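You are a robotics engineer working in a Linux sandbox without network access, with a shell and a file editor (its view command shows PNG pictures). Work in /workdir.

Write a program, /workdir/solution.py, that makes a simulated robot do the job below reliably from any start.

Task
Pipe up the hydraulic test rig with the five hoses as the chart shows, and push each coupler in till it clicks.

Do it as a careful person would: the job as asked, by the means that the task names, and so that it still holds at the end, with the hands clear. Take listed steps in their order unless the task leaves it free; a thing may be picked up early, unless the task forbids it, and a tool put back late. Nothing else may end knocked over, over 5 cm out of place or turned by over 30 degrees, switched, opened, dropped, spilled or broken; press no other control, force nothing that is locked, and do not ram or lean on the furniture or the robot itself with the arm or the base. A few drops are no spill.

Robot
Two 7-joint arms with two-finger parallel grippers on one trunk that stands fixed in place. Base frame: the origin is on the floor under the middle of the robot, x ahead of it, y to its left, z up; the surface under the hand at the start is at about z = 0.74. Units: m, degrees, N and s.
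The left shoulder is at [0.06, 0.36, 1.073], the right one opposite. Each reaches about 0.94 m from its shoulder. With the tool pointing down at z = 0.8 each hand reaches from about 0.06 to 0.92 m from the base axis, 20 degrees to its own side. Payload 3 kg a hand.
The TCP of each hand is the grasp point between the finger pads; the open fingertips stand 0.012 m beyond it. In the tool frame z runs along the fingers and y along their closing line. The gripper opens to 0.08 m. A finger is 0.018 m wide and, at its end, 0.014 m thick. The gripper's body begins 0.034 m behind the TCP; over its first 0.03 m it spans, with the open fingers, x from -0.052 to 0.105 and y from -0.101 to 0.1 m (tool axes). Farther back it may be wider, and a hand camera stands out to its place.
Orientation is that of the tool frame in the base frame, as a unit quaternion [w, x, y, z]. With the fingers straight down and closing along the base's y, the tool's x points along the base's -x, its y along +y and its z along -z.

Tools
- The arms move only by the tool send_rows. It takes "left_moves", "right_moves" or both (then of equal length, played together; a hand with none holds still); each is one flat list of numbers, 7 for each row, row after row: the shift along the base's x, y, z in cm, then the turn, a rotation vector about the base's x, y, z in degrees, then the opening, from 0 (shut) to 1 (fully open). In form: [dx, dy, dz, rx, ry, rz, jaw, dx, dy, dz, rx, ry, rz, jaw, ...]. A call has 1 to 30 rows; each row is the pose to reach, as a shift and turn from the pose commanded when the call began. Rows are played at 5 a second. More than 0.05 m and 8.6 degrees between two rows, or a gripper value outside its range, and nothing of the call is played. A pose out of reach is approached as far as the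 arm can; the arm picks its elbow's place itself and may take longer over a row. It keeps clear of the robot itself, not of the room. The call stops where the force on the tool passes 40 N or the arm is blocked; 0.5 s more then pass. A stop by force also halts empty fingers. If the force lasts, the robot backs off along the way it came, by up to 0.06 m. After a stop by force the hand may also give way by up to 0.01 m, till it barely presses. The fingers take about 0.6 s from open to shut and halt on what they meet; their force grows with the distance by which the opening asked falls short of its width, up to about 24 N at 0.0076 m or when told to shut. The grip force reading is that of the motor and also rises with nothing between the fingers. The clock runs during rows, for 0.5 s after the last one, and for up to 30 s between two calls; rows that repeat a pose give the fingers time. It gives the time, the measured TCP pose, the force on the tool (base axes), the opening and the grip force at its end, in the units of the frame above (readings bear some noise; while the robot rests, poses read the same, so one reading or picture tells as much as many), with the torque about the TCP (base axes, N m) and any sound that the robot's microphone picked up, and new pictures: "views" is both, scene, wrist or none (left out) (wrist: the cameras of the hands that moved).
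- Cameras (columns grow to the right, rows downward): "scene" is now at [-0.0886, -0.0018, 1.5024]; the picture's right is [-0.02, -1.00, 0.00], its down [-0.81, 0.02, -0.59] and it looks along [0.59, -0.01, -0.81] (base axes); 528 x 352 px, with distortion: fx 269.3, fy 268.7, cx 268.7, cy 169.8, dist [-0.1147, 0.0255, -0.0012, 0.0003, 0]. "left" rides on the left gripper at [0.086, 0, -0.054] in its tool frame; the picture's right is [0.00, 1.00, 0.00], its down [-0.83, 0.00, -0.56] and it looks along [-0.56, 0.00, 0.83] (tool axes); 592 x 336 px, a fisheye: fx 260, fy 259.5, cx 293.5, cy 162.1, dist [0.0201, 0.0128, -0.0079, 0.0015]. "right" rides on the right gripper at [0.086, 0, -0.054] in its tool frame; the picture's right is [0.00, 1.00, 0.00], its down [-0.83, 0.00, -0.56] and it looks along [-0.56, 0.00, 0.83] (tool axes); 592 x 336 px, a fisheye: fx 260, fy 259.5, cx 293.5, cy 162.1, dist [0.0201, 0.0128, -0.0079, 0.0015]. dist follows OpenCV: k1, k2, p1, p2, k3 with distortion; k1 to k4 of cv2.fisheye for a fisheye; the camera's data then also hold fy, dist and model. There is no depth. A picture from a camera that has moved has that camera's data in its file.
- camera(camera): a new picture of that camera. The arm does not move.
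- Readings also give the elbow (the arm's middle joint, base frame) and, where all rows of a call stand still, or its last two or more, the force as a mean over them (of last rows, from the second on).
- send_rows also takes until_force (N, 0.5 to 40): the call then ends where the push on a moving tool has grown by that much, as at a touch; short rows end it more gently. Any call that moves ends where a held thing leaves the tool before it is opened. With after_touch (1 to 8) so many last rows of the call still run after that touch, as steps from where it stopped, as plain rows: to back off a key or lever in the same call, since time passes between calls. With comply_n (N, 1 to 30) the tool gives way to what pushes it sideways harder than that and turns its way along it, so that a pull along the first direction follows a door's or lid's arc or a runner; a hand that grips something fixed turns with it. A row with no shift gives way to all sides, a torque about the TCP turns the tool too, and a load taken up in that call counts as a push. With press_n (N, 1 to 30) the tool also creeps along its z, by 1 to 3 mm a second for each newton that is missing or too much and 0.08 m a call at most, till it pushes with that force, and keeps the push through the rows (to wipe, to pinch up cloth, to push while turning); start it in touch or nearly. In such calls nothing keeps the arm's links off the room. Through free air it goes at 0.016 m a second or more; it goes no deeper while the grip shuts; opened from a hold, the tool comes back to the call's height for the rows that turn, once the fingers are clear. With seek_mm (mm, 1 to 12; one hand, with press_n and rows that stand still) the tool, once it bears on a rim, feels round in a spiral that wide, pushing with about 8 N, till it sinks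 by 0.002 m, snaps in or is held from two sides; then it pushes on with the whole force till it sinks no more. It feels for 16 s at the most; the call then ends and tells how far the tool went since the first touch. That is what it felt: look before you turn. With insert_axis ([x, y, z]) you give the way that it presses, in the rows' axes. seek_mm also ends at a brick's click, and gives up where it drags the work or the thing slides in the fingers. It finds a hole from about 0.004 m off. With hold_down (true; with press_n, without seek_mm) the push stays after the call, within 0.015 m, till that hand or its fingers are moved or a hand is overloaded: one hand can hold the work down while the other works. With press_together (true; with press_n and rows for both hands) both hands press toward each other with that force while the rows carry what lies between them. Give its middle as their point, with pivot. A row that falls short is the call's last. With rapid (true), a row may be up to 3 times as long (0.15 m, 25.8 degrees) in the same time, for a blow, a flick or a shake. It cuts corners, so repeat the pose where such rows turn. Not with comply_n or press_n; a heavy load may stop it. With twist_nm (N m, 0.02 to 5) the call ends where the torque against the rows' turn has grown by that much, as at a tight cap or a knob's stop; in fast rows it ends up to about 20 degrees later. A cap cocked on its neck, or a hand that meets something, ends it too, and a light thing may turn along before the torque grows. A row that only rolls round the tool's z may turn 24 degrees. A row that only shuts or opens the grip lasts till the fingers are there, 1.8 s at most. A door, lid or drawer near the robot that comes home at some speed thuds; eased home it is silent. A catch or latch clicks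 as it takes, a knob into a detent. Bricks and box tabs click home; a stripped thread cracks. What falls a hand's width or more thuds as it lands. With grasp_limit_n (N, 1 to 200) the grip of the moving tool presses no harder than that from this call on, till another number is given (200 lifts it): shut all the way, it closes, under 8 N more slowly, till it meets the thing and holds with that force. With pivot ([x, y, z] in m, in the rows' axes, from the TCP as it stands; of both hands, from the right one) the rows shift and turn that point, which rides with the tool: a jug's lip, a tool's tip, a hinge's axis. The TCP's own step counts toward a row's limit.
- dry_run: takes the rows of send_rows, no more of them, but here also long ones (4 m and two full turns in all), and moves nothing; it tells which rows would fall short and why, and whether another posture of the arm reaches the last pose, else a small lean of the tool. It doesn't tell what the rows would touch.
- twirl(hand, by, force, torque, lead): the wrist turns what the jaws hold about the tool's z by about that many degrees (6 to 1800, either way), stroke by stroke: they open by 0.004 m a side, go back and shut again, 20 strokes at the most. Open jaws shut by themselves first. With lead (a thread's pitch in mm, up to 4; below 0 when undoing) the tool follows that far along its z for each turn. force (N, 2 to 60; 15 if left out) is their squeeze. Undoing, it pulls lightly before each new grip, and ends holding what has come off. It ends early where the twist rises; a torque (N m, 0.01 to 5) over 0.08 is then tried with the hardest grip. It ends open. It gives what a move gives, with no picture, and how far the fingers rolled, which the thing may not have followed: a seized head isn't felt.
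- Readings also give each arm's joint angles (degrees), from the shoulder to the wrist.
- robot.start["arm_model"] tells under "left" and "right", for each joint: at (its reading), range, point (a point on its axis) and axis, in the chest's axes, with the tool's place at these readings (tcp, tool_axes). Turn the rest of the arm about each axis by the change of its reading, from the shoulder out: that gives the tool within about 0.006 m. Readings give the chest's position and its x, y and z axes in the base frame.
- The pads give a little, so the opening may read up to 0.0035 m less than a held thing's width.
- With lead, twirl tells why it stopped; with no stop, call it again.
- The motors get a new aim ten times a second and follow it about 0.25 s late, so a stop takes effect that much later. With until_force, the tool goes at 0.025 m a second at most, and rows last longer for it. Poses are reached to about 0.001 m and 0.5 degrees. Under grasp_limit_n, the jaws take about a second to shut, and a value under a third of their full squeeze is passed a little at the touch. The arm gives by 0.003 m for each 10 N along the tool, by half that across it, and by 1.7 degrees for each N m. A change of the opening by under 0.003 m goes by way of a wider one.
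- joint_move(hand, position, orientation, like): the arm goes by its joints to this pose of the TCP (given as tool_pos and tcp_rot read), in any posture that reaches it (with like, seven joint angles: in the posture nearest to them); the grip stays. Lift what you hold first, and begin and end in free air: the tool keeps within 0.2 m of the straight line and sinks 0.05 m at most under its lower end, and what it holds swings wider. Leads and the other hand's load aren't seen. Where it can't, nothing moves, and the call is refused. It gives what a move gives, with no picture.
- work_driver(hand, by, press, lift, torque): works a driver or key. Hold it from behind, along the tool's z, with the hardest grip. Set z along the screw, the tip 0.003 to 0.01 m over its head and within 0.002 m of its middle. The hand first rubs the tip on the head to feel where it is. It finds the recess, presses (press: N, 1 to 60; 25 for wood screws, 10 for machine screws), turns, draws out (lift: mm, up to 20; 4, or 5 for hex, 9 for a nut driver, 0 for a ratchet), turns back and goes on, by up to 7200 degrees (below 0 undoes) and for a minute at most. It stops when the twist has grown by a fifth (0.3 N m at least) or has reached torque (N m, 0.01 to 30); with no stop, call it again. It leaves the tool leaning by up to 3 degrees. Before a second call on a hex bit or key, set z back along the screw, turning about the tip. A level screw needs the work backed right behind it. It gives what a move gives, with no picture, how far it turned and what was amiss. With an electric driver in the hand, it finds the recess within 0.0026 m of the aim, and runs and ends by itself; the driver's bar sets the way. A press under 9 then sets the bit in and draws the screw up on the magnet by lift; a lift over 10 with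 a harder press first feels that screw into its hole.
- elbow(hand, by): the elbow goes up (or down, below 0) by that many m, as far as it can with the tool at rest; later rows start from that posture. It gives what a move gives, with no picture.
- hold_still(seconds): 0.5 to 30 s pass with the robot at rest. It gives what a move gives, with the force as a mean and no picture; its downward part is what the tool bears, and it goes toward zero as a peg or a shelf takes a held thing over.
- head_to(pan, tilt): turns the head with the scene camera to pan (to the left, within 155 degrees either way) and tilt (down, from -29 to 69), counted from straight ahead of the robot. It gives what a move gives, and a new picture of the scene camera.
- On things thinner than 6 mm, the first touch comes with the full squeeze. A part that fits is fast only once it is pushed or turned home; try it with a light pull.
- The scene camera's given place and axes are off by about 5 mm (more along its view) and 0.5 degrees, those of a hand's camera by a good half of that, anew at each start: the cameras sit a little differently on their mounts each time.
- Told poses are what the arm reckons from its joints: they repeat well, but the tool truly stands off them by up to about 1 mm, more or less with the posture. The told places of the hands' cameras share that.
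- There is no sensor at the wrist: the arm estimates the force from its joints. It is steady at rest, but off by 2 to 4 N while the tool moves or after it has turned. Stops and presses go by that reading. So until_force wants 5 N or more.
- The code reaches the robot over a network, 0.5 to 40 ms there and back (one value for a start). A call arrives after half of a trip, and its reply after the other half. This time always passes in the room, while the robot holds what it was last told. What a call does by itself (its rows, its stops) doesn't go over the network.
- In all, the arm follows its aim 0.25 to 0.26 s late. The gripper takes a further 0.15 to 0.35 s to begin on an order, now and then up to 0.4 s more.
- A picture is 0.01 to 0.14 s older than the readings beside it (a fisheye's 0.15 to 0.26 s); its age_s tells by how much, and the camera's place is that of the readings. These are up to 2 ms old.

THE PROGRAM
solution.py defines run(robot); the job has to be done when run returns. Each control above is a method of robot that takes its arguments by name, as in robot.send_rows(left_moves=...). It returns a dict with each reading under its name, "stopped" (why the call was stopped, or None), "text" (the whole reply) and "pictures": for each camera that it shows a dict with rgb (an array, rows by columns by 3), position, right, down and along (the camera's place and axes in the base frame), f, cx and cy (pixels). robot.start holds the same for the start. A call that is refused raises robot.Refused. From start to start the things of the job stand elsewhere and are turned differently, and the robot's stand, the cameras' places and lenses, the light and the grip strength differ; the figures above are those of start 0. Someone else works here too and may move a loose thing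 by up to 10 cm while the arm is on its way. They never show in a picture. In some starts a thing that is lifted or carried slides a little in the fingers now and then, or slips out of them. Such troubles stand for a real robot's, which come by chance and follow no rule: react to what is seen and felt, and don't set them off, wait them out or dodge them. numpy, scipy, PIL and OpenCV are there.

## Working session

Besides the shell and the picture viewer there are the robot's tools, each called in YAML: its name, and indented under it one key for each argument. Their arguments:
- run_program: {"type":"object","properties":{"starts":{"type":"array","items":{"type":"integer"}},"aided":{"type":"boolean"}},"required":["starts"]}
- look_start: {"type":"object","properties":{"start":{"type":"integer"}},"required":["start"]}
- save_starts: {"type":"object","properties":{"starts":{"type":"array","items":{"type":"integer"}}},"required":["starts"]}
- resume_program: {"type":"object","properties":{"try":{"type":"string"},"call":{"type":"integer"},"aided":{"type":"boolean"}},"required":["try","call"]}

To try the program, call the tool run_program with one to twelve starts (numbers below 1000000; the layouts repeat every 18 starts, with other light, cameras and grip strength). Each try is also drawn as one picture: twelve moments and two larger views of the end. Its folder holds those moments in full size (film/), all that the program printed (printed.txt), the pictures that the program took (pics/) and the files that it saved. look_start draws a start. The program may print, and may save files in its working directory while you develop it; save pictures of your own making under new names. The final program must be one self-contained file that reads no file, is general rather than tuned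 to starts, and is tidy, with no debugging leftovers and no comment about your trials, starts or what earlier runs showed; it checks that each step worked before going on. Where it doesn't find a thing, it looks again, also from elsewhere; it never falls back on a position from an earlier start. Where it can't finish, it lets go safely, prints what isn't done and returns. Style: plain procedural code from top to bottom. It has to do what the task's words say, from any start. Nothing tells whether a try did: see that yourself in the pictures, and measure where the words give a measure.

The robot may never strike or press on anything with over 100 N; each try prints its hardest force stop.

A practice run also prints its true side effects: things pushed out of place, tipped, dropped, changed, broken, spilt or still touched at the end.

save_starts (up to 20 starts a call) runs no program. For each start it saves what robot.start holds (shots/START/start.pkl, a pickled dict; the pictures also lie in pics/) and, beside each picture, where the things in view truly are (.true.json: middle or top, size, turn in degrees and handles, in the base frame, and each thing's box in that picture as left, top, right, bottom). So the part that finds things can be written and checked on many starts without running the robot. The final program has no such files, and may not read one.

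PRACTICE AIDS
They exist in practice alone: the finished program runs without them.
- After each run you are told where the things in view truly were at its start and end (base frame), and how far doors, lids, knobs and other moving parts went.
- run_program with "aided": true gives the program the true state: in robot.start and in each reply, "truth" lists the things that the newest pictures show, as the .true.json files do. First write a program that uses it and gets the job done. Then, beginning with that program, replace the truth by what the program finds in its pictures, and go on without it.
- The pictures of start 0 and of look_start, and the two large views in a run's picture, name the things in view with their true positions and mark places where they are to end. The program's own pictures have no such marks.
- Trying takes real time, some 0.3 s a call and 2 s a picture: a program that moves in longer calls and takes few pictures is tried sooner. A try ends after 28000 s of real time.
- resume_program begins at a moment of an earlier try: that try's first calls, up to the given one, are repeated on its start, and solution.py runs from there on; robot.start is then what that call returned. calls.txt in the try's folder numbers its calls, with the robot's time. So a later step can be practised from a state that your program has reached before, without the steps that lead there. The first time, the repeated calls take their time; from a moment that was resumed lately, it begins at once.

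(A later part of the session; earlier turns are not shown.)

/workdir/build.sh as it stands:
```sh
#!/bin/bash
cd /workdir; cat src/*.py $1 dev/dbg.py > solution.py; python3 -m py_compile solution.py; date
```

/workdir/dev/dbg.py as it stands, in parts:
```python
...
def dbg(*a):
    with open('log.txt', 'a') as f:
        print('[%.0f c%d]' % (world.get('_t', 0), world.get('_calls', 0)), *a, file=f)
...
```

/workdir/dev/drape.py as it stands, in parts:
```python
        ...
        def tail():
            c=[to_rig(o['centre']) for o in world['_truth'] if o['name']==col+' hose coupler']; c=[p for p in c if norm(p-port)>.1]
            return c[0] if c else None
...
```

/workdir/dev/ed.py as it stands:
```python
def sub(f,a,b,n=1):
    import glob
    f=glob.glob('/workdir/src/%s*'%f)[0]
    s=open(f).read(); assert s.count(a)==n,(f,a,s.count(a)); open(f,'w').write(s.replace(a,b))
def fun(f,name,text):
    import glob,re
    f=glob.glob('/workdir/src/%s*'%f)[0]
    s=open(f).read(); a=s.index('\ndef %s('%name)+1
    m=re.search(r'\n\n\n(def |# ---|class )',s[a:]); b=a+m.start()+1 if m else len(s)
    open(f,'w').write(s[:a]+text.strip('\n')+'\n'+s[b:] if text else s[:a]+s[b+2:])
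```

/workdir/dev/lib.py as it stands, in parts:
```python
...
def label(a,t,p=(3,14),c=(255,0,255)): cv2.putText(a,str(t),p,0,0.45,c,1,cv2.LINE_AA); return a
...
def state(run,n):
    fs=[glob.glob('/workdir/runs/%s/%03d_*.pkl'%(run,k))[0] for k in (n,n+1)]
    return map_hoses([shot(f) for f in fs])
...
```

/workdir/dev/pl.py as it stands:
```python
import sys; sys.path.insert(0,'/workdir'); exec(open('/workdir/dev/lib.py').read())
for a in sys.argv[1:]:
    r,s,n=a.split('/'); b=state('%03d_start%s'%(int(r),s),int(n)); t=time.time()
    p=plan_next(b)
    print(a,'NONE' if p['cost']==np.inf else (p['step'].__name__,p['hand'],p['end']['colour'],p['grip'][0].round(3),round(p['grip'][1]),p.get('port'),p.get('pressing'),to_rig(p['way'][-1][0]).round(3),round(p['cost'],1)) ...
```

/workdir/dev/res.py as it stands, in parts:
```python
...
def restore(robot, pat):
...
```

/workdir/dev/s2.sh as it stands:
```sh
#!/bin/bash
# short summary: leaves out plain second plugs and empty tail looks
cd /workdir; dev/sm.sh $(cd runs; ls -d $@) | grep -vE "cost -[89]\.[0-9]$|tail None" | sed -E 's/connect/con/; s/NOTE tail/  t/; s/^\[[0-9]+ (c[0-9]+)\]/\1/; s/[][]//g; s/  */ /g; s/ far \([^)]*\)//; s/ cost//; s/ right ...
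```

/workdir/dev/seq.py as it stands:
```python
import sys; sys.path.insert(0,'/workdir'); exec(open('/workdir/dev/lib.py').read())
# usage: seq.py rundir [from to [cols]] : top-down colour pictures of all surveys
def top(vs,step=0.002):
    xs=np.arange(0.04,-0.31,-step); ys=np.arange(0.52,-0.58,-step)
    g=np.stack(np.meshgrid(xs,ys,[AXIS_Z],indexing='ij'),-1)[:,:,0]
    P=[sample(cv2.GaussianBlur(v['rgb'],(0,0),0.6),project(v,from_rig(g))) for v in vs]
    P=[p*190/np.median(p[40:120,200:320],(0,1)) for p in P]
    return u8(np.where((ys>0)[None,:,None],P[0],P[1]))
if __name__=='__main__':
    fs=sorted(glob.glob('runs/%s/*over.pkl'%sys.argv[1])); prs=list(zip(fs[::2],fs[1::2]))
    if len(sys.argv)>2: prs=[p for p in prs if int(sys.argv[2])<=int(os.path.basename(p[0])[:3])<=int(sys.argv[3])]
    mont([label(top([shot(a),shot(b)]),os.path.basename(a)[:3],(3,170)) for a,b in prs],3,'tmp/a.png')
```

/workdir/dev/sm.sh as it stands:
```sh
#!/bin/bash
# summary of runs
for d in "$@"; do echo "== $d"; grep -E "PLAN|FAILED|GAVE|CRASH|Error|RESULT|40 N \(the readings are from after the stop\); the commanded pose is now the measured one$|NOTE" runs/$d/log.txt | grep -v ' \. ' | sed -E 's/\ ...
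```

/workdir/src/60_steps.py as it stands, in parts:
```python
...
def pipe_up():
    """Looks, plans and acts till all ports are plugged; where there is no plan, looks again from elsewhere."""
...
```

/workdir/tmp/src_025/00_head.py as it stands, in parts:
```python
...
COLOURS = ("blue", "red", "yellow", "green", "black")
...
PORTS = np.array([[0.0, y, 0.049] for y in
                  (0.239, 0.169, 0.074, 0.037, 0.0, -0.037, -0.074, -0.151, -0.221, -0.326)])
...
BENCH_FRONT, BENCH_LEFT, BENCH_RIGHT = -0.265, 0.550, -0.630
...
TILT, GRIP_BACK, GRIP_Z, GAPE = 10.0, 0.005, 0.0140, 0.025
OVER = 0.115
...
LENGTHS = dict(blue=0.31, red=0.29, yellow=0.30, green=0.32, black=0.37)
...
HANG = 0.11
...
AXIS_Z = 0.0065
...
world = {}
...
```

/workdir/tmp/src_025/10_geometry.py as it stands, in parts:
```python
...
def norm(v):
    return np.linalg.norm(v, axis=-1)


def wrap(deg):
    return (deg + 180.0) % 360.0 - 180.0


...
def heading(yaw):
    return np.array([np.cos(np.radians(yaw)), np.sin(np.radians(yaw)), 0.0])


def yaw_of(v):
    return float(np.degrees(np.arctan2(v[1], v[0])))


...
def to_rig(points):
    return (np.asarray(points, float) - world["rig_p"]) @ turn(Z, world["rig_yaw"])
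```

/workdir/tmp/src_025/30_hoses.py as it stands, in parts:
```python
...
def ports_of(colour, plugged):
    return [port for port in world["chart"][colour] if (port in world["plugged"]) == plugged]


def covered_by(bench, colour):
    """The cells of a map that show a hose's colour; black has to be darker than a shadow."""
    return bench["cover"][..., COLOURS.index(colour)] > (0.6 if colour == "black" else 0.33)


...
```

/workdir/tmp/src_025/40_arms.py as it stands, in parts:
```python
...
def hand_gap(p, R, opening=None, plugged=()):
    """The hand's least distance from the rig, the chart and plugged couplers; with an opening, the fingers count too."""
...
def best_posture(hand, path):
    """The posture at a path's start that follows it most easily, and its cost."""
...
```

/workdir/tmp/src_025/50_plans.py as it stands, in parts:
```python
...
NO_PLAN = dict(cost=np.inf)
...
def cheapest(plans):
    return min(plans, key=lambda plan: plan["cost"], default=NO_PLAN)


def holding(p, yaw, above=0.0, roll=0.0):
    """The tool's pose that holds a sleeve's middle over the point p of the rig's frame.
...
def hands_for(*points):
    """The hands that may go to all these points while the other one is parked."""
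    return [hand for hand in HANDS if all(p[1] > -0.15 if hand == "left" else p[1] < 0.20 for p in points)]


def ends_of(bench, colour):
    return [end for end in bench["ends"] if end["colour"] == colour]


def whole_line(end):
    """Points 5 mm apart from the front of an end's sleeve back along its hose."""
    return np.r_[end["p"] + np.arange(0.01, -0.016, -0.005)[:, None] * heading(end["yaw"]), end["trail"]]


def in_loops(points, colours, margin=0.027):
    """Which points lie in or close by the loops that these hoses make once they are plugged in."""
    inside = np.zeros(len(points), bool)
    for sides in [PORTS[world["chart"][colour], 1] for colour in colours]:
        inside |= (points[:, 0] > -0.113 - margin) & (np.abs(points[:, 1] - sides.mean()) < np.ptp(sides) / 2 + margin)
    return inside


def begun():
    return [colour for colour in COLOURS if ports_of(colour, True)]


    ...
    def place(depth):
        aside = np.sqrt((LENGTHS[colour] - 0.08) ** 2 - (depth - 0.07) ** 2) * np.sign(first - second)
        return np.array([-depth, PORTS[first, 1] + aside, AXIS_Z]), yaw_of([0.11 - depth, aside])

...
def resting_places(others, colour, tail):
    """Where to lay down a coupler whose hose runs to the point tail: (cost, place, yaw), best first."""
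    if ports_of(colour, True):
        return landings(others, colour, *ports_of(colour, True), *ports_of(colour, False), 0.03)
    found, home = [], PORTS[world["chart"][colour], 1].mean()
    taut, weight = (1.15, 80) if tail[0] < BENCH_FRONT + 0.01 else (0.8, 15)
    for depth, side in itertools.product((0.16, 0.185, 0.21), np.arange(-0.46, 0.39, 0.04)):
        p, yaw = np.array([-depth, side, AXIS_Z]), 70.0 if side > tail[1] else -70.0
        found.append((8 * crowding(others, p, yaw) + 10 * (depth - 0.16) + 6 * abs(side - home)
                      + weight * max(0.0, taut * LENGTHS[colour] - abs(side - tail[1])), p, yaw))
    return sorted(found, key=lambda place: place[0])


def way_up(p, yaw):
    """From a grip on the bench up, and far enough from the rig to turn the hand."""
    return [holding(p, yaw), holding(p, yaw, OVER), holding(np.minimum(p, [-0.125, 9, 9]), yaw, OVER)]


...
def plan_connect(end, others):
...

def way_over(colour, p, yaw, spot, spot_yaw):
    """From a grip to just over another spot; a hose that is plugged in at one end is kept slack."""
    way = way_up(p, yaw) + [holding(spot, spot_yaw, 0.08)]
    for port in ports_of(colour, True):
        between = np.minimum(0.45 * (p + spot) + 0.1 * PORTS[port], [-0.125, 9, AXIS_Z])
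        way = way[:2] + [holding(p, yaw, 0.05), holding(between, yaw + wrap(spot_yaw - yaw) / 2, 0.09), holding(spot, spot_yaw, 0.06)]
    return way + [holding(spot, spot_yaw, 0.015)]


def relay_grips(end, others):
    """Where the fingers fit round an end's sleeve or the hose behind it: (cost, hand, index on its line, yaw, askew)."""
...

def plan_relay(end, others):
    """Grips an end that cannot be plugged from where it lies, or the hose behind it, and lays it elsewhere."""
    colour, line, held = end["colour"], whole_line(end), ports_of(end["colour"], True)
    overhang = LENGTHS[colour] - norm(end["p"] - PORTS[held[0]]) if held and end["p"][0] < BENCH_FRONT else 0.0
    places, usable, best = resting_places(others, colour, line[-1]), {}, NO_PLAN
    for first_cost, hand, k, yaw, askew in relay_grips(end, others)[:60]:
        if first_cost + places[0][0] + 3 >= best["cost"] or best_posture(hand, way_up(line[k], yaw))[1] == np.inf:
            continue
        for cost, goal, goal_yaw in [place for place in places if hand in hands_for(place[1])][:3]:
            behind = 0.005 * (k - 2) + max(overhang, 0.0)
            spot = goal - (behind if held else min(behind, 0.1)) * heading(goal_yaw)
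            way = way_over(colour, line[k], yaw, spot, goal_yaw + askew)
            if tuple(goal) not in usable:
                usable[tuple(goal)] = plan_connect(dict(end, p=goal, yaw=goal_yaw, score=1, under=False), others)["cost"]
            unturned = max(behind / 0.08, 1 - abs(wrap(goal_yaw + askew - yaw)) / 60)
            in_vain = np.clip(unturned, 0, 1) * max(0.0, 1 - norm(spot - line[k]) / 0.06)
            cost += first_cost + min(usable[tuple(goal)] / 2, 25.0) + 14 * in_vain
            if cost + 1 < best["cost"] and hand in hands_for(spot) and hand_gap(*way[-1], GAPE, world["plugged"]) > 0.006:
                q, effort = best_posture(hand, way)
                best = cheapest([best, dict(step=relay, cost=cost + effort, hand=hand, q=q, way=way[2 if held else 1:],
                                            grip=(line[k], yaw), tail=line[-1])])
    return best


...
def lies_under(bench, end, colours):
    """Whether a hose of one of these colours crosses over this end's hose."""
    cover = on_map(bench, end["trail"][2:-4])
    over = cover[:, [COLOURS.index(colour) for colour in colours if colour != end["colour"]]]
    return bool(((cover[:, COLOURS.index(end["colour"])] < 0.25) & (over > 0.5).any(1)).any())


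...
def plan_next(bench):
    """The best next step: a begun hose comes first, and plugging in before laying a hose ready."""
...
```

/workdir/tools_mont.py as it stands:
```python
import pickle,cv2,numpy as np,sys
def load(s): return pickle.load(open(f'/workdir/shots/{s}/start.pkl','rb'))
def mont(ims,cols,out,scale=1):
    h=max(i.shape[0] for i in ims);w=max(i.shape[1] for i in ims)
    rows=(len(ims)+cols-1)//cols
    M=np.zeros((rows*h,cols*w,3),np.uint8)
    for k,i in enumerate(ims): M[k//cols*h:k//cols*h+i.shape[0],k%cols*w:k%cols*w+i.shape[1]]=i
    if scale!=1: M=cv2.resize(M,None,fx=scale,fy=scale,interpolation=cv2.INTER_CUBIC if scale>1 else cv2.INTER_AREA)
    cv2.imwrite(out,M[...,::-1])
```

View /workdir/runs/027_start62/film.png

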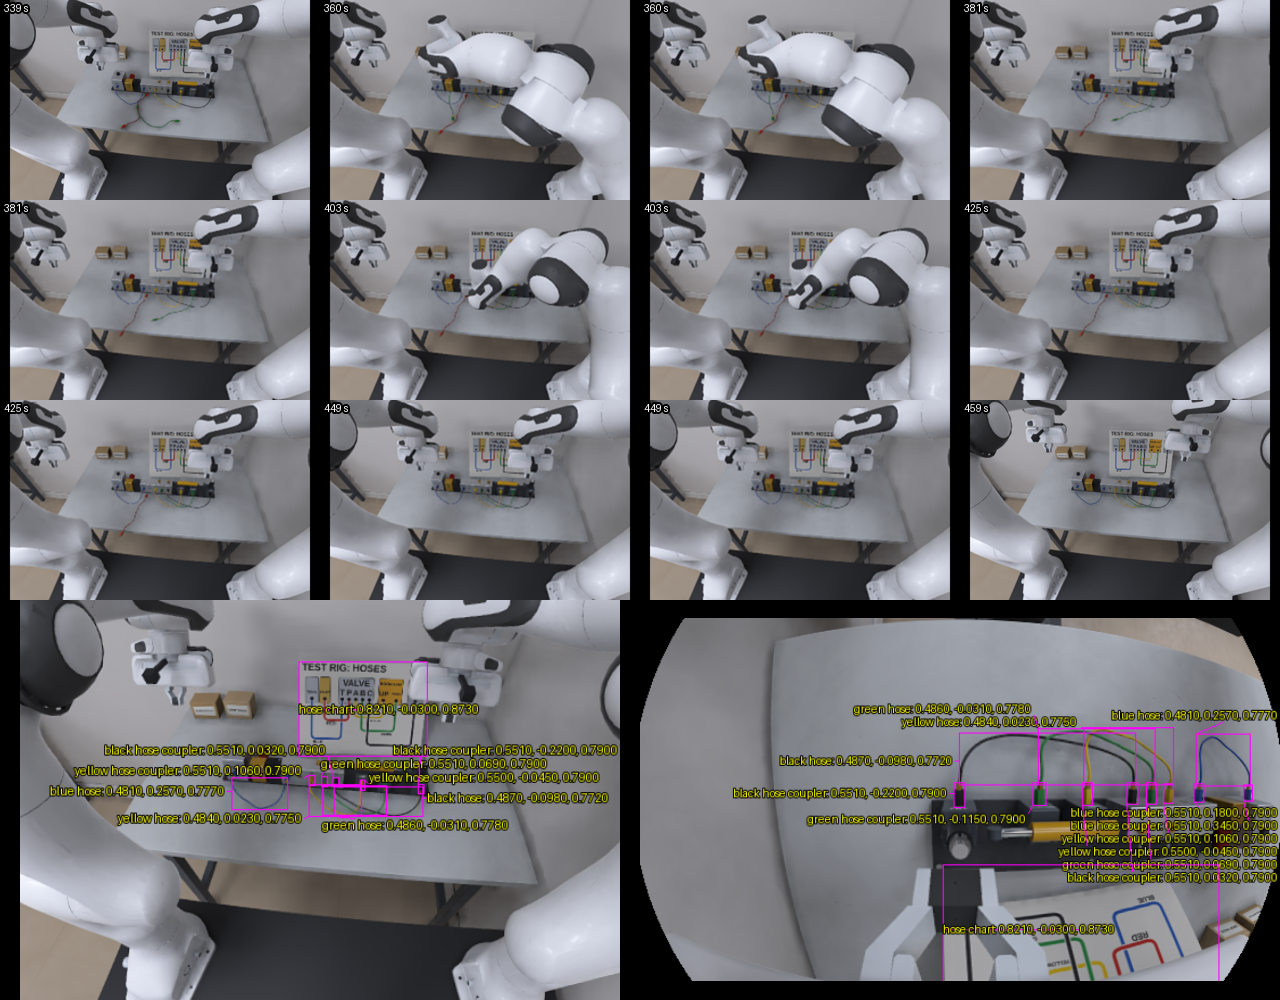

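```bash
cd /workdir && cat > tmp/t.py <<'E'
exec(open('dev/lib.py').read())
import re
from multiprocessing import Pool
def minx(b,c):
    pieces,_=ndimage.label(covered_by(b,c),np.ones((3,3)))
    xs=[box[0].start for box in ndimage.find_objects(pieces) if norm(pieces[box].shape)>25]
    return -280+min(xs) if xs else 0
def job(d):
    L=open(d+'/log.txt').read(); out=[]
    over=[int(m) for m in re.findall(r'pic (\d+) over left',L)]
    for m in re.finditer(r'PLAN (\d+) (relay|rake) (\w+) (\w+) \[([^\]]*)\] at (\S+)(?: press)? far \[([^\]]*)\]',L):
        n=int(m[1]); c=m[4]
        nx=[k for k in over if k>n]
        if not nx: continue
        b0=state(d[5:],n)
        if c in begun(): continue
        b=state(d[5:],nx[0])
        e=np.array(m[5].split(),float)*1000; g=np.array(m[6].split(','),float)
        worst=min(minx(b,o) for o in COLOURS if o not in begun() and (o==c or minx(b,o)<minx(b0,o)-5))
        if m[2]=='relay' or worst<-235:
            out.append('%s %d %s %s behind %d grip %s tail %s minx %d > %d worst %d'%(d[5:],n,m[2],c[:3],norm(e-g[:2]),m[6],(np.array(m[7].split(),float)*1000).astype(int),minx(b0,c),minx(b,c),worst))
    return out
cv2.setNumThreads(1)
with Pool(2) as P:
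    for r in P.imap(job,sorted(glob.glob('runs/02[2-5]_*'))):
        for l in r: print(l,flush=True)
E
cp tmp/t.py dev/edge.py; python3 tmp/t.py | sed 's/_start/ /; s/relay //'
```

```text
022 20 47 gre behind 1 grip -47,398,-90 tail [-108  129] minx -134 > -235 worst -235
022 22 45 yel behind 35 grip -78,-288,-15 tail [-70 -73] minx -125 > -181 worst -181
022 24 49 red behind 1 grip 50,361,-114 tail [-43 122] minx -63 > -201 worst -201
022 30 39 gre behind 84 grip -126,-34,12 tail [-186  136] minx -191 > -252 worst -252
022 30 41 gre behind 0 grip -216,-144,-77 tail [-185  130] minx -252 > -258 worst -258
022 30 61 bla behind 1 grip -152,-353,71 tail [-49 -28] minx -161 > -191 worst -191
022 35 40 red behind 104 grip -134,95,43 tail [-195  -43] minx -208 > -216 worst -216
023 36 18 gre behind 1 grip 0,403,-99 tail [-52 117] minx -67 > -225 worst -225
023 37 47 red behind 1 grip 62,387,-111 tail [ 37 328] minx -43 > -207 worst -207
023 37 58 gre behind 1 grip -79,340,81 tail [-70  56] minx -106 > -234 worst -234
023 38 48 gre behind 1 grip -47,398,84 tail [-118  120] minx -138 > -244 worst -244
023 40 43 yel behind 35 grip -79,-289,-16 tail [-70 -74] minx -126 > -211 worst -211
023 41 67 gre behind 1 grip -191,80,72 tail [-39 320] minx -200 > -198 worst -198
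023 42 43 red behind 1 grip 50,360,-114 tail [ 11 293] minx -62 > -208 worst -208
023 44 36 gre behind 1 grip -58,432,-87 tail [-46 143] minx -66 > -230 worst -264
023 44 48 gre behind 1 grip -190,-138,-72 tail [-114   99] minx -231 > -252 worst -252
024 45 43 red behind 1 grip 48,370,-111 tail [-51 133] minx -71 > -204 worst -204
024 46 25 gre behind 0 grip -24,423,87 tail [-37 133] minx -47 > -187 worst -187
024 47 50 gre behind 1 grip -154,-8,84 tail [-121  274] minx -162 > -202 worst -202
024 48 28 bla behind 1 grip -151,-353,71 tail [-47 -29] minx -160 > -190 worst -190
024 48 39 gre behind 1 grip -119,307,81 tail [-70  41] minx -133 > -213 worst -213
024 48 52 gre behind 0 grip -162,-142,-54 tail [-63  34] minx -213 > -198 worst -198
024 48 54 gre behind 1 grip -159,-140,-65 tail [-56  44] minx -198 > -193 worst -193
024 48 56 gre behind 83 grip -106,1,32 tail [-174 -159] minx -193 > -241 worst -241
024 49 43 yel behind 0 grip -6,-433,102 tail [ -66 -170] minx -78 > -181 worst -181
024 50 50 yel behind 1 grip -101,-358,75 tail [-93 -88] minx -117 > -223 worst -223
024 52 47 gre behind 1 grip -151,306,93 tail [-99  25] minx -159 > -249 worst -249
024 53 22 red behind 74 grip -206,19,-96 tail [-108  168] minx -210 > -215 worst -215
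025 54 25 gre behind 1 grip 0,402,-102 tail [-41 220] minx -52 > -209 worst -209
025 55 35 gre behind 0 grip -80,346,-87 tail [-65  66] minx -87 > -230 worst -230
025 55 47 red behind 1 grip 64,390,-111 tail [-27 149] minx -45 > -185 worst -185
025 56 48 gre behind 1 grip -44,393,87 tail [-112  113] minx -132 > -236 worst -236
025 58 45 yel behind 34 grip -78,-287,-13 tail [-70 -73] minx -126 > -212 worst -212
025 59 38 yel behind 34 grip -98,-265,-29 tail [-61 -46] minx -128 > -208 worst -208
025 60 42 gre behind 1 grip -171,261,81 tail [-154  -24] minx -199 > -264 worst -264
025 60 57 red behind 1 grip 52,362,-111 tail [ 38 338] minx -62 > -206 worst -206
025 62 36 gre behind 1 grip -59,433,-87 tail [-47 144] minx -67 > -235 worst -262
025 62 48 gre behind 1 grip -188,-138,110 tail [-123   98] minx -235 > -197 worst -197
025 62 60 gre behind 0 grip -166,-227,129 tail [-147   57] minx -197 > -173 worst -173
025 63 36 yel behind 0 grip -79,-400,87 tail [ -69 -131] minx -91 > -179 worst -179
025 63 48 red behind 1 grip 48,371,-114 tail [-51 134] minx -70 > -200 worst -200
025 64 26 gre behind 1 grip -22,426,-90 tail [-36 136] minx -46 > -187 worst -187
025 64 49 yel behind 1 grip 19,-462,102 tail [ -31 -197] minx -42 > -176 worst -176
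025 65 35 yel behind 10 grip -19,-397,105 tail [ -91 -127] minx -100 > -210 worst -210
```

```bash
cd /workdir && cat > tmp/e.py <<'E'
exec(open('dev/ed.py').read())
sub('50','''    taut, weight = (1.15, 80) if tail[0] < BENCH_FRONT + 0.01 else (0.8, 15)
''','')
sub('50','70.0 if side > tail[1] else -70.0','80.0 if side > tail[1] else -80.0')
sub('50','+ weight * max(0.0, taut * LENGTHS[colour]','+ 15 * max(0.0, 0.8 * LENGTHS[colour]')
fun('50','way_over','''
def way_swinging(end, k, yaw, askew, goal, goal_yaw):
    """The spot and the way for a grip on point k of a half plugged hose that bring its end to goal, keeping it slack."""
    p, port = whole_line(end)[k], PORTS[ports_of(end["colour"], True)[0]]
    overhang = max(LENGTHS[end["colour"]] - norm(end["p"] - port), 0.0) if end["p"][0] < BENCH_FRONT else 0.0
    spot, spot_yaw = goal - (0.005 * (k - 2) + overhang) * heading(goal_yaw), goal_yaw + askew
    between = np.minimum(0.45 * (p + spot) + 0.1 * port, [-0.125, 9, AXIS_Z])
    return spot, [holding(p, yaw, 0.05), holding(between, yaw + wrap(spot_yaw - yaw) / 2, 0.09),
                  holding(spot, spot_yaw, 0.06), holding(spot, spot_yaw, 0.015)]


def way_shifting(end, k, yaw, askew, goal, goal_yaw):
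    """The same for a loose hose. Its tail is dragged, or lifted clear and draped where it might get over the bench's edge."""
    line, behind, onward, flip = whole_line(end), 0.005 * (k - 2), np.sign(goal_yaw) * Y, 180 * round(askew / 180)
    spot, hanging = goal - min(behind, 0.1) * onward, LENGTHS[end["colour"]] - behind
    if behind < 0.05 and line[-1, 0] > BENCH_FRONT + 0.03:
        return spot, way_up(line[k], yaw)[1:] + [holding(spot, goal_yaw + flip, above) for above in (0.08, 0.015)]
    top, high, along = spot - max(hanging - HANG - 0.02, 0.0) * onward, max(hanging - 0.05, OVER), yaw_of(onward) + flip
    return spot, way_up(line[k], yaw, high)[1:] + [holding(top, along, high), holding(spot, along, 0.015)]
''')
sub('50','''def way_up(p, yaw):
    """From a grip on the bench up, and far enough from the rig to turn the hand."""
    return [holding(p, yaw), holding(p, yaw, OVER), holding(np.minimum(p, [-0.125, 9, 9]), yaw, OVER)]''','''def way_up(p, yaw, high=OVER):
    """From a grip on the bench up, and far enough from the rig to turn the hand."""
    return [holding(p, yaw), holding(p, yaw, OVER), holding(np.minimum(p, [-0.125, 9, 9]), yaw, high)]''')
fun('50','plan_relay','''
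def plan_relay(end, others):
    """Grips an end that cannot be plugged from where it lies, or the hose behind it, and lays it elsewhere."""
    line, way_over = whole_line(end), way_swinging if end["colour"] in begun() else way_shifting
    places, usable, best = resting_places(others, end["colour"], line[-1]), {}, NO_PLAN
    for first_cost, hand, k, yaw, askew in relay_grips(end, others)[:60]:
        if first_cost + places[0][0] + 3 >= best["cost"] or best_posture(hand, way_up(line[k], yaw))[1] == np.inf:
            continue
        for cost, goal, goal_yaw in [place for place in places if hand in hands_for(place[1])][:3]:
            spot, way = way_over(end, k, yaw, askew, goal, goal_yaw)
            if tuple(goal) not in usable:
                usable[tuple(goal)] = plan_connect(dict(end, p=goal, yaw=goal_yaw, score=1, under=False), others)["cost"]
            unturned = max((k - 2) / 16, 1 - abs(wrap(goal_yaw + askew - yaw)) / 60)
            in_vain = np.clip(unturned, 0, 1) * max(0.0, 1 - norm(spot - line[k]) / 0.06)
            cost += first_cost + min(usable[tuple(goal)] / 2, 25.0) + 14 * in_vain
            if cost + 1 < best["cost"] and hand in hands_for(spot) and hand_gap(*way[-1], GAPE, world["plugged"]) > 0.006:
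                q, effort = best_posture(hand, way_up(line[k], yaw)[:2] + way)
                best = cheapest([best, dict(step=relay, cost=cost + effort, hand=hand, q=q, way=way, grip=(line[k], yaw), tail=line[-1])])
    return best
''')
E
python3 tmp/e.py; sed -n 236,241p runs/027_start62/calls.txt; head -3 runs/027_start62/calls.txt; python3 dev/pl.py 27/62/10 25/62/36 24/48/39 24/48/52 24/48/56 22/30/39 22/35/40 25/60/42 24/52/47 25/54/25 25/55/35 25/55/47 25/58/45 25/64/49 25/57/32 | sed 's/array//g; s/np.float64//; s/None, //g; s/  */ /g'
```

```text
236 418.7 s send_rows
237 420.1 s joint_move
238 420.1 s camera
239 420.2 s camera
240 425.1 s joint_move
241 427.7 s joint_move
1 1.8 s joint_move
2 3.7 s joint_move
3 3.7 s camera
27/62/10 ('relay', 'left', 'red', ([-0.127, 0.086, 0.006]), -6, ([-0.185, 0.005, 0.029]), (11.8)) 1s
25/62/36 ('relay', 'left', 'green', ([-0.06 , 0.434, 0.006]), -87, ([-0.184, -0.145, 0.029]), (9.9)) 7s
24/48/39 ('relay', 'right', 'green', ([-0.124, 0.193, 0.006]), 48, ([-0.16 , -0.115, 0.029]), (13.9)) 11s
24/48/52 ('relay', 'right', 'green', ([-0.162, -0.142, 0.006]), -54, ([-0.161, -0.215, 0.029]), (10.1)) 5s
24/48/56 ('relay', 'right', 'green', ([-0.106, 0.002, 0.006]), 32, ([-0.185, 0.01 , 0.029]), (11.6)) 5s
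22/30/39 ('rake', 'right', 'green', ([-0.153, -0.016, 0.014]), 0, False, ([-0.2 , -0.016, 0.014]), (11.9)) 16s
22/35/40 ('rake', 'left', 'red', ([-0.129, 0.099, 0.014]), 0, True, ([-0.2 , 0.099, 0.014]), (10.7)) 7s
25/60/42 ('relay', 'left', 'green', ([-0.172, 0.261, 0.006]), 81, ([-0.186, -0.135, 0.029]), (9.7)) 5s
24/52/47 ('relay', 'left', 'green', ([-0.152, 0.307, 0.006]), 93, ([-0.186, -0.135, 0.029]), (8.9)) 5s
25/54/25 ('relay', 'left', 'green', ([0.001, 0.403, 0.006]), -102, ([-0.159, -0.065, 0.029]), (9.1)) 14s
25/55/35 ('relay', 'left', 'green', ([-0.08 , 0.346, 0.006]), -87, ([-0.184, -0.145, 0.029]), (7.5)) 7s
25/55/47 ('relay', 'left', 'red', ([0.065, 0.39 , 0.006]), -111, ([-0.184, -0.105, 0.029]), (7.8)) 3s
25/58/45 ('relay', 'right', 'yellow', ([-0.078, -0.287, 0.006]), -14, ([-0.186, 0.14 , 0.029]), (9.9)) 11s
25/64/49 ('relay', 'right', 'yellow', ([ 0.019, -0.463, 0.006]), 102, ([-0.159, 0.025, 0.029]), (7.4)) 3s
25/57/32 ('relay', 'right', 'green', ([-0.246, -0.199, 0.006]), 4, ([-0.187, -0.09 , 0.029]), (-3.1)) 0s
```

```bash
cd /workdir && cat > tmp/x.py <<'E'
def run(robot):
    restore(robot, '02[57]_start6[02]/*over')
    pipe_up()
    dbg('RESULT', world['plugged'])
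E
./build.sh "dev/res.py tmp/x.py"; grep "PLAN 42" runs/025_start60/log.txt | cut -c1-50
```

```text
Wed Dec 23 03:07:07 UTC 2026
[344 c195] PLAN 42 relay left green [-0.172  0.261
```

resume_program:
  try: "027_start62"
  call: 239

```text
start 62: the program ran to its end; ended at 547 s after 68 calls; force stops 0; side effects: none; picture: runs/028_start62/film.png
truly, at the start (base frame, m): blue hose middle [0.362, 0.321, 0.744]; blue hose coupler middle [0.361, 0.471, 0.746], turned 53.0 degrees; blue hose coupler middle [0.363, 0.171, 0.746], turned 58.0 degrees; red hose middle [0.501, 0.283, 0.744]; red hose coupler middle [0.505, 0.423, 0.746], turned -41.0 degrees; red hose coupler middle [0.496, 0.143, 0.746], turned 44.0 degrees; yellow hose middle [0.479, -0.176, 0.744]; yellow hose coupler middle [0.475, -0.031, 0.746], turned 62.0 degrees; yellow hose coupler middle [0.483, -0.321, 0.746], turned 53.0 degrees; green hose middle [0.507, 0.383, 0.744]; green hose coupler middle [0.502, 0.538, 0.746], turned 65.0 degrees; green hose coupler middle [0.513, 0.229, 0.747], turned -84.0 degrees; black hose middle [0.37, -0.072, 0.744]; black hose coupler middle [0.347, 0.106, 0.746], turned 69.0 degrees; black hose coupler middle [0.393, -0.251, 0.746], turned 103.0 degrees; hose chart middle [0.821, -0.03, 0.873], turned -86.0 degrees
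truly, at the end (base frame, m): blue hose middle [0.481, 0.257, 0.777]; blue hose coupler middle [0.551, 0.18, 0.79], turned 128.0 degrees; blue hose coupler middle [0.551, 0.345, 0.79], turned -65.0 degrees; red hose middle [0.481, 0.211, 0.786]; red hose coupler middle [0.551, 0.275, 0.79], turned 89.0 degrees; red hose coupler middle [0.551, 0.143, 0.79], turned 89.0 degrees; yellow hose middle [0.485, 0.023, 0.774]; yellow hose coupler middle [0.551, 0.106, 0.79], turned 135.0 degrees; yellow hose coupler middle [0.55, -0.045, 0.79], turned -79.0 degrees; green hose middle [0.486, -0.031, 0.778]; green hose coupler middle [0.551, -0.115, 0.79], turned -177.0 degrees; green hose coupler middle [0.551, 0.069, 0.79], turned 89.0 degrees; black hose middle [0.487, -0.098, 0.772]; black hose coupler middle [0.551, -0.22, 0.79], turned 91.0 degrees; black hose coupler middle [0.551, 0.032, 0.79], turned 90.0 degrees; hose chart middle [0.821, -0.03, 0.873], turned -86.0 degrees
```

resume_program:
  try: "025_start62"
  call: 175

```text
start 62: the program ran to its end; ended at 667 s after 185 calls; force stops 0; side effects: none; picture: runs/029_start62/film.png
truly, at the start (base frame, m): blue hose middle [0.362, 0.321, 0.744]; blue hose coupler middle [0.361, 0.471, 0.746], turned 53.0 degrees; blue hose coupler middle [0.363, 0.171, 0.746], turned 58.0 degrees; red hose middle [0.501, 0.283, 0.744]; red hose coupler middle [0.505, 0.423, 0.746], turned -41.0 degrees; red hose coupler middle [0.496, 0.143, 0.746], turned 44.0 degrees; yellow hose middle [0.479, -0.176, 0.744]; yellow hose coupler middle [0.475, -0.031, 0.746], turned 62.0 degrees; yellow hose coupler middle [0.483, -0.321, 0.746], turned 53.0 degrees; green hose middle [0.507,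 0.383, 0.744]; green hose coupler middle [0.502, 0.538, 0.746], turned 65.0 degrees; green hose coupler middle [0.513, 0.229, 0.747], turned -84.0 degrees; black hose middle [0.37, -0.072, 0.744]; black hose coupler middle [0.347, 0.106, 0.746], turned 69.0 degrees; black hose coupler middle [0.393, -0.251, 0.746], turned 103.0 degrees; hose chart middle [0.821, -0.03, 0.873], turned -86.0 degrees
truly, at the end (base frame, m): blue hose middle [0.481, 0.257, 0.777]; blue hose coupler middle [0.551, 0.18, 0.79], turned 134.0 degrees; blue hose coupler middle [0.551, 0.345, 0.79], turned -51.0 degrees; red hose middle [0.481, 0.219, 0.783]; red hose coupler middle [0.551, 0.143, 0.79], turned 33.0 degrees; red hose coupler middle [0.551, 0.275, 0.79], turned 19.0 degrees; yellow hose middle [0.483, 0.022, 0.778]; yellow hose coupler middle [0.551, 0.106, 0.79], turned 144.0 degrees; yellow hose coupler middle [0.55, -0.045, 0.79], turned -74.0 degrees; green hose middle [0.482, -0.025, 0.781]; green hose coupler middle [0.55, -0.115, 0.79], turned -91.0 degrees; green hose coupler middle [0.551, 0.069, 0.791], turned -89.0 degrees; black hose middle [0.485, -0.098, 0.775]; black hose coupler middle [0.551, -0.22, 0.79], turned 91.0 degrees; black hose coupler middle [0.551, 0.032, 0.79], turned 89.0 degrees; hose chart middle [0.821, -0.03, 0.873], turned -86.0 degrees
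```

```bash
cd /workdir && dev/s2.sh 028_start62 029_start62; python3 dev/seq.py 028_start62; cp tmp/a.png tmp/b.png; python3 dev/seq.py 029_start62; python3 -c "
import cv2,numpy as np
cv2.imwrite('tmp/a.png',np.vstack([cv2.imread('tmp/b.png'),cv2.imread('tmp/a.png')]))"
```

```text
== 028_start62
c241 1 relay L red -.028 .062 at -128,88,-5 11.8
c255 3 con R red -.166 .175 PUMP 2.0
c265 t ((-.128, -.026), -69, 2.4)
c268 t ((-.14 , -.028), -72, 2.4)
c306 RESULT {0, 1, 2, 3, 4, 5, 6, 7, 8, 9}
== 029_start62
c177 1 relay L green -.06 .434 at -59,433,-87 9.9
c192 3 relay R green -.184 -.135 at -183,-135,63 7.4
c206 5 relay R green -.16 -.185 at -159,-184,59 8.8
c220 7 relay R green -.161 -.222 at -161,-222,63 8.6
c234 9 con R green -.16 -.183 DOWN 2.2
c259 14 relay R green -.172 -.003 at -171,-38,99 .5
c295 20 relay L red -.058 .012 at -91,21,-11 1.5
c311 22 con L red -.166 .342 PUMP 2.7
c322 t ((-.161, -.026), -87, 2.4)
c359 RESULT {0, 1, 2, 3, 4, 5, 6, 7, 8, 9}
```

View /workdir/tmp/a.png

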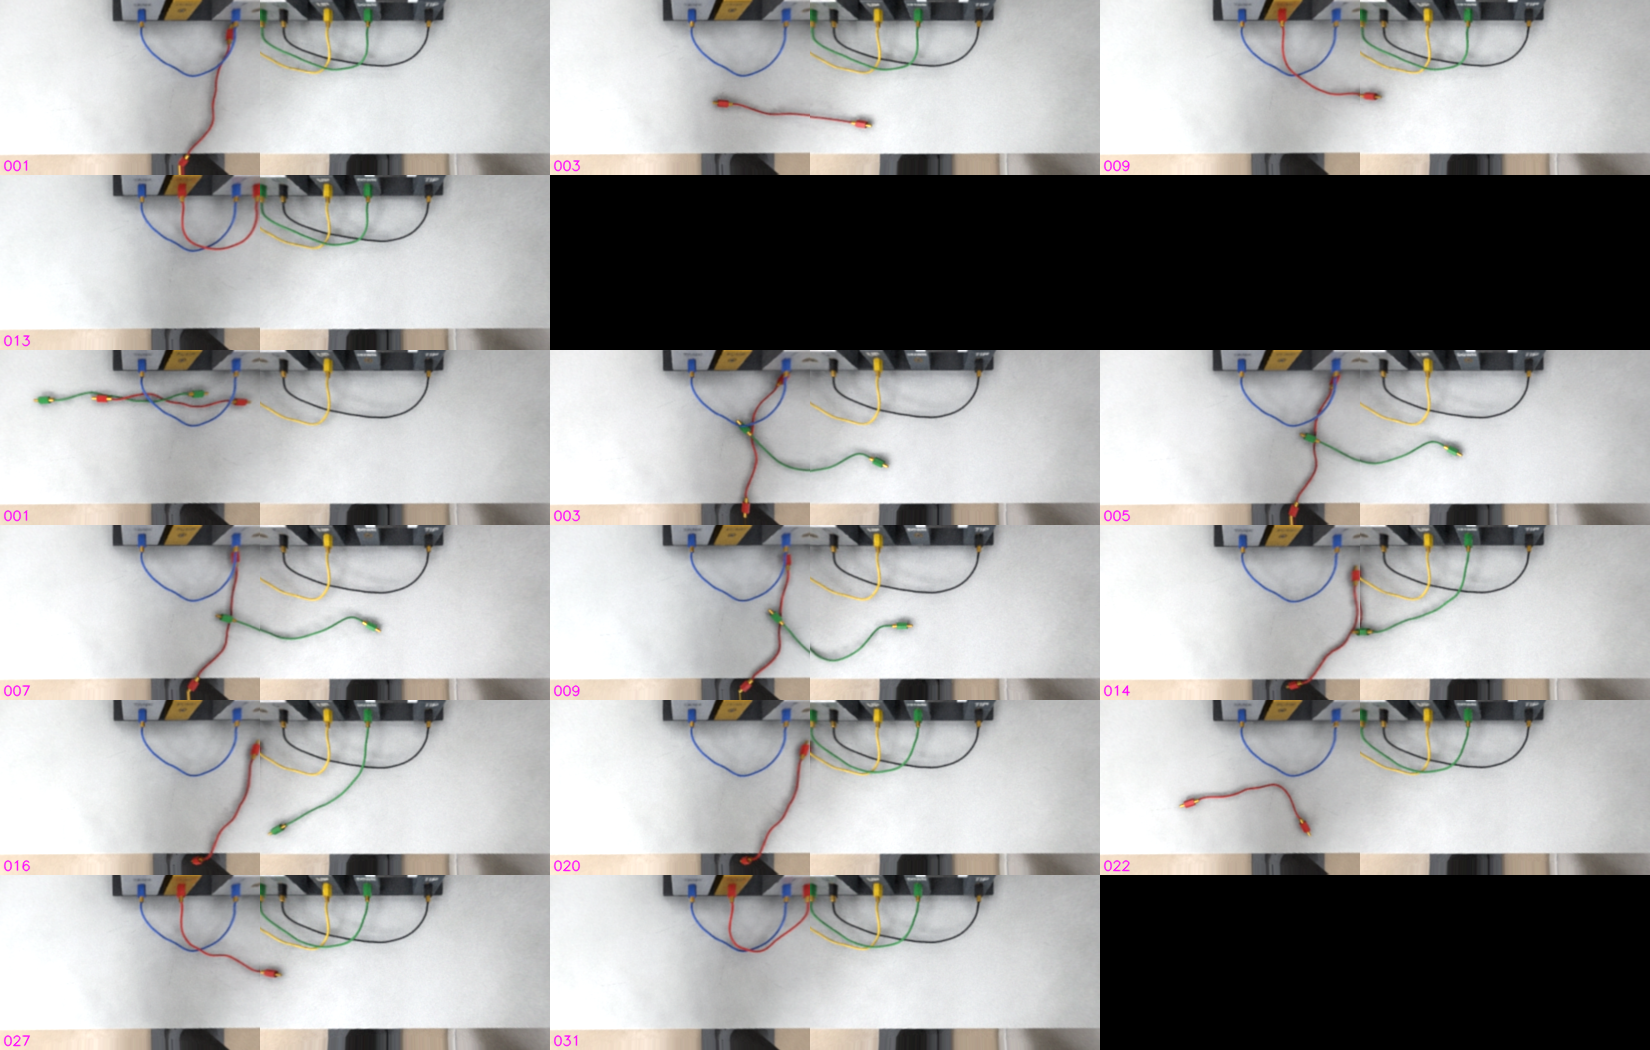

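```bash
cd /workdir && cat > tmp/e.py <<'E'
exec(open('dev/ed.py').read())
fun('50','way_shifting','''
def way_shifting(end, k, yaw, askew, goal, goal_yaw):
    """The same for a loose hose, which is lifted clear and draped along the bench, so that no part gets over the edge."""
    behind, onward = 0.005 * (k - 2), np.sign(goal_yaw) * Y
    spot, hanging = goal - min(behind, 0.1) * onward, LENGTHS[end["colour"]] - behind
    top, high = spot - max(hanging - HANG - 0.02, 0.0) * onward, max(hanging - 0.06, OVER)
    spot_yaw = (goal_yaw if behind < 0.05 else yaw_of(onward)) + 180 * round(askew / 180)
    return spot, way_up(whole_line(end)[k], yaw, high)[1:] + [holding(top, spot_yaw, high), holding(spot, spot_yaw, 0.015)]
''')
fun('50','hindrance','''
def hindrance(bench, colour):
    """A cost for starting on a hose that lies under a loose one, or whose loop will cover one; less if it might fall."""
    loose = [other for other in COLOURS if other != colour and other not in begun()]
    cost = 3.0 * any(lies_under(bench, end, loose) for end in ends_of(bench, colour))
    cost -= 9.0 * any(whole_line(end)[:, 0].min() < BENCH_FRONT + 0.008 for end in ends_of(bench, colour))
    for lines in [[whole_line(end)[6:12] for end in ends_of(bench, other)] for other in loose]:
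        now, then = [sum(in_loops(line, colours).any() for line in lines) for colours in (begun(), begun() + [colour])]
        cost += 2.0 * (then - now) + 10.0 * (then == len(lines) > now)
    return cost
''')
E
python3 tmp/e.py; cat > tmp/t.py <<'E'
exec(open('dev/lib.py').read())
import re
from multiprocessing import Pool
def job(d):
    L=open(d+'/log.txt').read(); out=[]
    for m in re.finditer(r'PLAN (\d+) (relay) (\w+) (\w+) .* cost (\S+)',L):
        b=state(d[5:],int(m[1]))
        if m[4] in begun(): continue
        t=time.time(); p=plan_next(b)
        out.append('%s/%s/%s %s %s %s > %s'%(d[6:8],d[-2:],m[1],m[3][0],m[4][:3],m[5],'NONE' if p['cost']==np.inf else '%s %s %s %.1f %s %.0fs'%(p['step'].__name__,p['hand'][0],p['end']['colour'][:3],p['cost'],(100*to_rig(p['way'][-1][0])[:2]).astype(int),time.time()-t)))
    return out
cv2.setNumThreads(1)
with Pool(2) as P:
    for r in P.imap(job,sorted(glob.glob('runs/02[2-5]_*'))):
        for l in r: print(l,flush=True)
E
python3 tmp/t.py
```

```text
22/20/47 l gre 6.6 > relay l gre 7.8 [-18 -14] 3s
22/22/45 r yel 9.8 > relay r yel 9.8 [-16  14] 10s
22/24/49 l red 7.9 > relay l red 7.8 [-15  34] 3s
22/30/39 l gre 11.3 > rake r gre 11.9 [-20  -1] 14s
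22/30/41 l gre 8.5 > relay r gre 12.4 [-18 -12] 12s
22/30/61 r bla 11.4 > relay r bla 34.3 [-15 -30] 4s
22/35/40 l red 10.6 > rake l red 10.7 [-20   9] 6s
23/36/18 l gre 9.5 > relay l gre 9.4 [-21 -13] 19s
23/37/47 l red 6.7 > relay l gre 8.3 [-18 -14] 6s
23/37/58 l gre 7.6 > relay l gre 7.9 [-18 -13] 4s
23/38/48 l gre 6.6 > relay l gre 6.8 [-18 -13] 3s
23/40/43 r yel 9.9 > relay r yel 9.9 [-18  14] 10s
23/41/67 r gre 6.6 > relay r gre 6.6 [-15 -18] 4s
23/42/43 l red 6.7 > relay l red 9.5 [-15   1] 2s
23/44/36 l gre 9.9 > rake l red 10.6 [-14   8] 6s
23/44/48 l gre 6.9 > relay r red 6.4 [-15 -18] 6s
24/45/43 l red 7.7 > relay l red 8.4 [-18 -10] 3s
24/46/25 l gre 6.5 > relay l gre 6.7 [-16 -13] 9s
24/47/50 r gre 6.4 > relay r gre 6.6 [-15 -18] 4s
24/48/28 r bla 10.9 > relay l gre 13.9 [-16   4] 15s
24/48/39 l gre 11.2 > relay r gre 13.9 [-16 -11] 10s
24/48/52 l gre 10.1 > relay r gre 11.0 [-15 -22] 5s
24/48/54 r gre 10.1 > relay r gre 11.0 [-15 -22] 6s
24/48/56 l gre 11.3 > relay r gre 11.6 [-18   0] 5s
24/49/43 r yel 7.4 > relay r yel 10.0 [-18  10] 3s
24/50/50 r yel 9.4 > relay r yel 10.1 [-15 -34] 4s
24/52/47 l gre 8.8 > relay l gre 9.4 [-18 -14] 4s
24/53/22 l red 11.2 > relay l red 11.2 [-16   9] 13s
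25/54/25 l gre 9.0 > relay l gre 9.0 [-16  -5] 12s
25/55/35 l gre 7.4 > relay l gre 8.1 [-18 -14] 6s
25/55/47 l red 7.7 > rake l red 8.5 [-16  38] 3s
25/56/48 l gre 6.6 > relay l gre 6.9 [-18 -13] 4s
25/58/45 r yel 9.9 > relay r yel 9.9 [-18  14] 11s
25/59/38 r yel 10.2 > relay r yel 10.4 [-18  14] 9s
25/60/42 l gre 9.6 > relay l gre 10.3 [-18 -14] 5s
25/60/57 l red 6.5 > relay l red 10.4 [-15   5] 3s
25/62/36 l gre 9.9 > relay l gre 10.7 [-18 -13] 6s
25/62/48 r gre 6.9 > relay r gre 7.1 [-15 -22] 9s
25/62/60 r gre 9.1 > relay r red 4.6 [-18  14] 8s
25/63/36 r yel 7.5 > rake r yel 7.8 [-17 -35] 7s
25/63/48 l red 7.8 > relay l red 8.5 [-18 -10] 3s
25/64/26 l gre 6.3 > relay l gre 6.7 [-16 -13] 9s
25/64/49 r yel 7.2 > relay r yel 8.3 [-16   1] 3s
25/65/35 r yel 9.3 > relay r yel 10.6 [-18  15] 8s
```

```bash
cd /workdir && cat > tmp/e.py <<'E'
exec(open('dev/ed.py').read())
fun('50','way_shifting','''
def way_shifting(end, k, yaw, askew, goal, goal_yaw):
    """The same for a loose hose. It is dragged, unless that might sweep it or another one off the bench: then it is lifted out."""
    line, behind, onward = whole_line(end), 0.005 * (k - 2), np.sign(goal_yaw) * Y
    spot, hanging = goal - min(behind, 0.1) * onward, LENGTHS[end["colour"]] - behind
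    spot_yaw = (goal_yaw if behind < 0.05 else yaw_of(onward)) + 180 * round(askew / 180)
    if behind < 0.05 and line[-1, 0] > BENCH_FRONT + 0.03 and not end["under"]:
        way = way_up(line[k], yaw) + [holding(spot, spot_yaw, 0.08)]
    else:
        high = max(hanging - 0.06, OVER)
        way = way_up(line[k], yaw, high) + [holding(spot - max(hanging - HANG - 0.02, 0.0) * onward, spot_yaw, high)]
    return spot, way[1:] + [holding(spot, spot_yaw, 0.015)]
''')
E
python3 tmp/e.py; sed -i "s/'%s %s %s %.1f %s %.0fs'%(/'%d %s %s %s %.1f %s %.0fs'%(100*max(to_rig(w[0])[2] for w in p['way']),/" tmp/t.py; python3 tmp/t.py | awk '$6!=12 || $10-$4>1.5'; ./build.sh
```

```text
22/20/47 l gre 6.6 > 27 relay l gre 7.8 [-18 -14] 4s
22/22/45 r yel 9.8 > 21 relay r yel 9.8 [-16  14] 11s
22/30/39 l gre 11.3 > 18 rake r gre 11.9 [-20  -1] 15s
22/30/41 l gre 8.5 > 20 relay r gre 12.4 [-18 -12] 13s
22/30/61 r bla 11.4 > 32 relay r bla 34.3 [-15 -30] 4s
22/35/40 l red 10.6 > 18 rake l red 10.7 [-20   9] 7s
23/37/58 l gre 7.6 > 27 relay l gre 7.9 [-18 -13] 4s
23/38/48 l gre 6.6 > 27 relay l gre 6.8 [-18 -13] 4s
23/40/43 r yel 9.9 > 21 relay r yel 9.9 [-18  14] 11s
23/44/36 l gre 9.9 > 18 rake l red 10.6 [-14   8] 6s
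23/44/48 l gre 6.9 > 20 relay r red 6.4 [-15 -18] 7s
24/45/43 l red 7.7 > 24 relay l red 8.4 [-18 -10] 3s
24/46/25 l gre 6.5 > 27 relay l gre 6.7 [-16 -13] 9s
24/48/28 r bla 10.9 > 12 relay l gre 13.9 [-16   4] 16s
24/48/39 l gre 11.2 > 15 relay r gre 13.9 [-16 -11] 11s
24/48/52 l gre 10.1 > 27 relay r gre 11.0 [-15 -22] 6s
24/48/54 r gre 10.1 > 27 relay r gre 11.0 [-15 -22] 6s
24/48/56 l gre 11.3 > 18 relay r gre 11.6 [-18   0] 6s
24/50/50 r yel 9.4 > 25 relay r yel 10.1 [-15 -34] 4s
24/53/22 l red 11.2 > 16 relay l red 11.2 [-16   9] 15s
25/55/47 l red 7.7 > 18 rake l red 8.5 [-16  38] 3s
25/56/48 l gre 6.6 > 27 relay l gre 6.9 [-18 -13] 4s
25/59/38 r yel 10.2 > 21 relay r yel 10.4 [-18  14] 10s
25/60/42 l gre 9.6 > 27 relay l gre 10.3 [-18 -14] 5s
25/62/36 l gre 9.9 > 27 relay l gre 10.7 [-18 -13] 7s
25/62/60 r gre 9.1 > 20 relay r red 4.6 [-18  14] 8s
25/63/36 r yel 7.5 > 18 rake r yel 7.8 [-17 -35] 7s
25/64/26 l gre 6.3 > 27 relay l gre 6.7 [-16 -13] 9s
25/65/35 r yel 9.3 > 26 relay r yel 10.6 [-18  15] 8s
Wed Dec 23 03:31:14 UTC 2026
```

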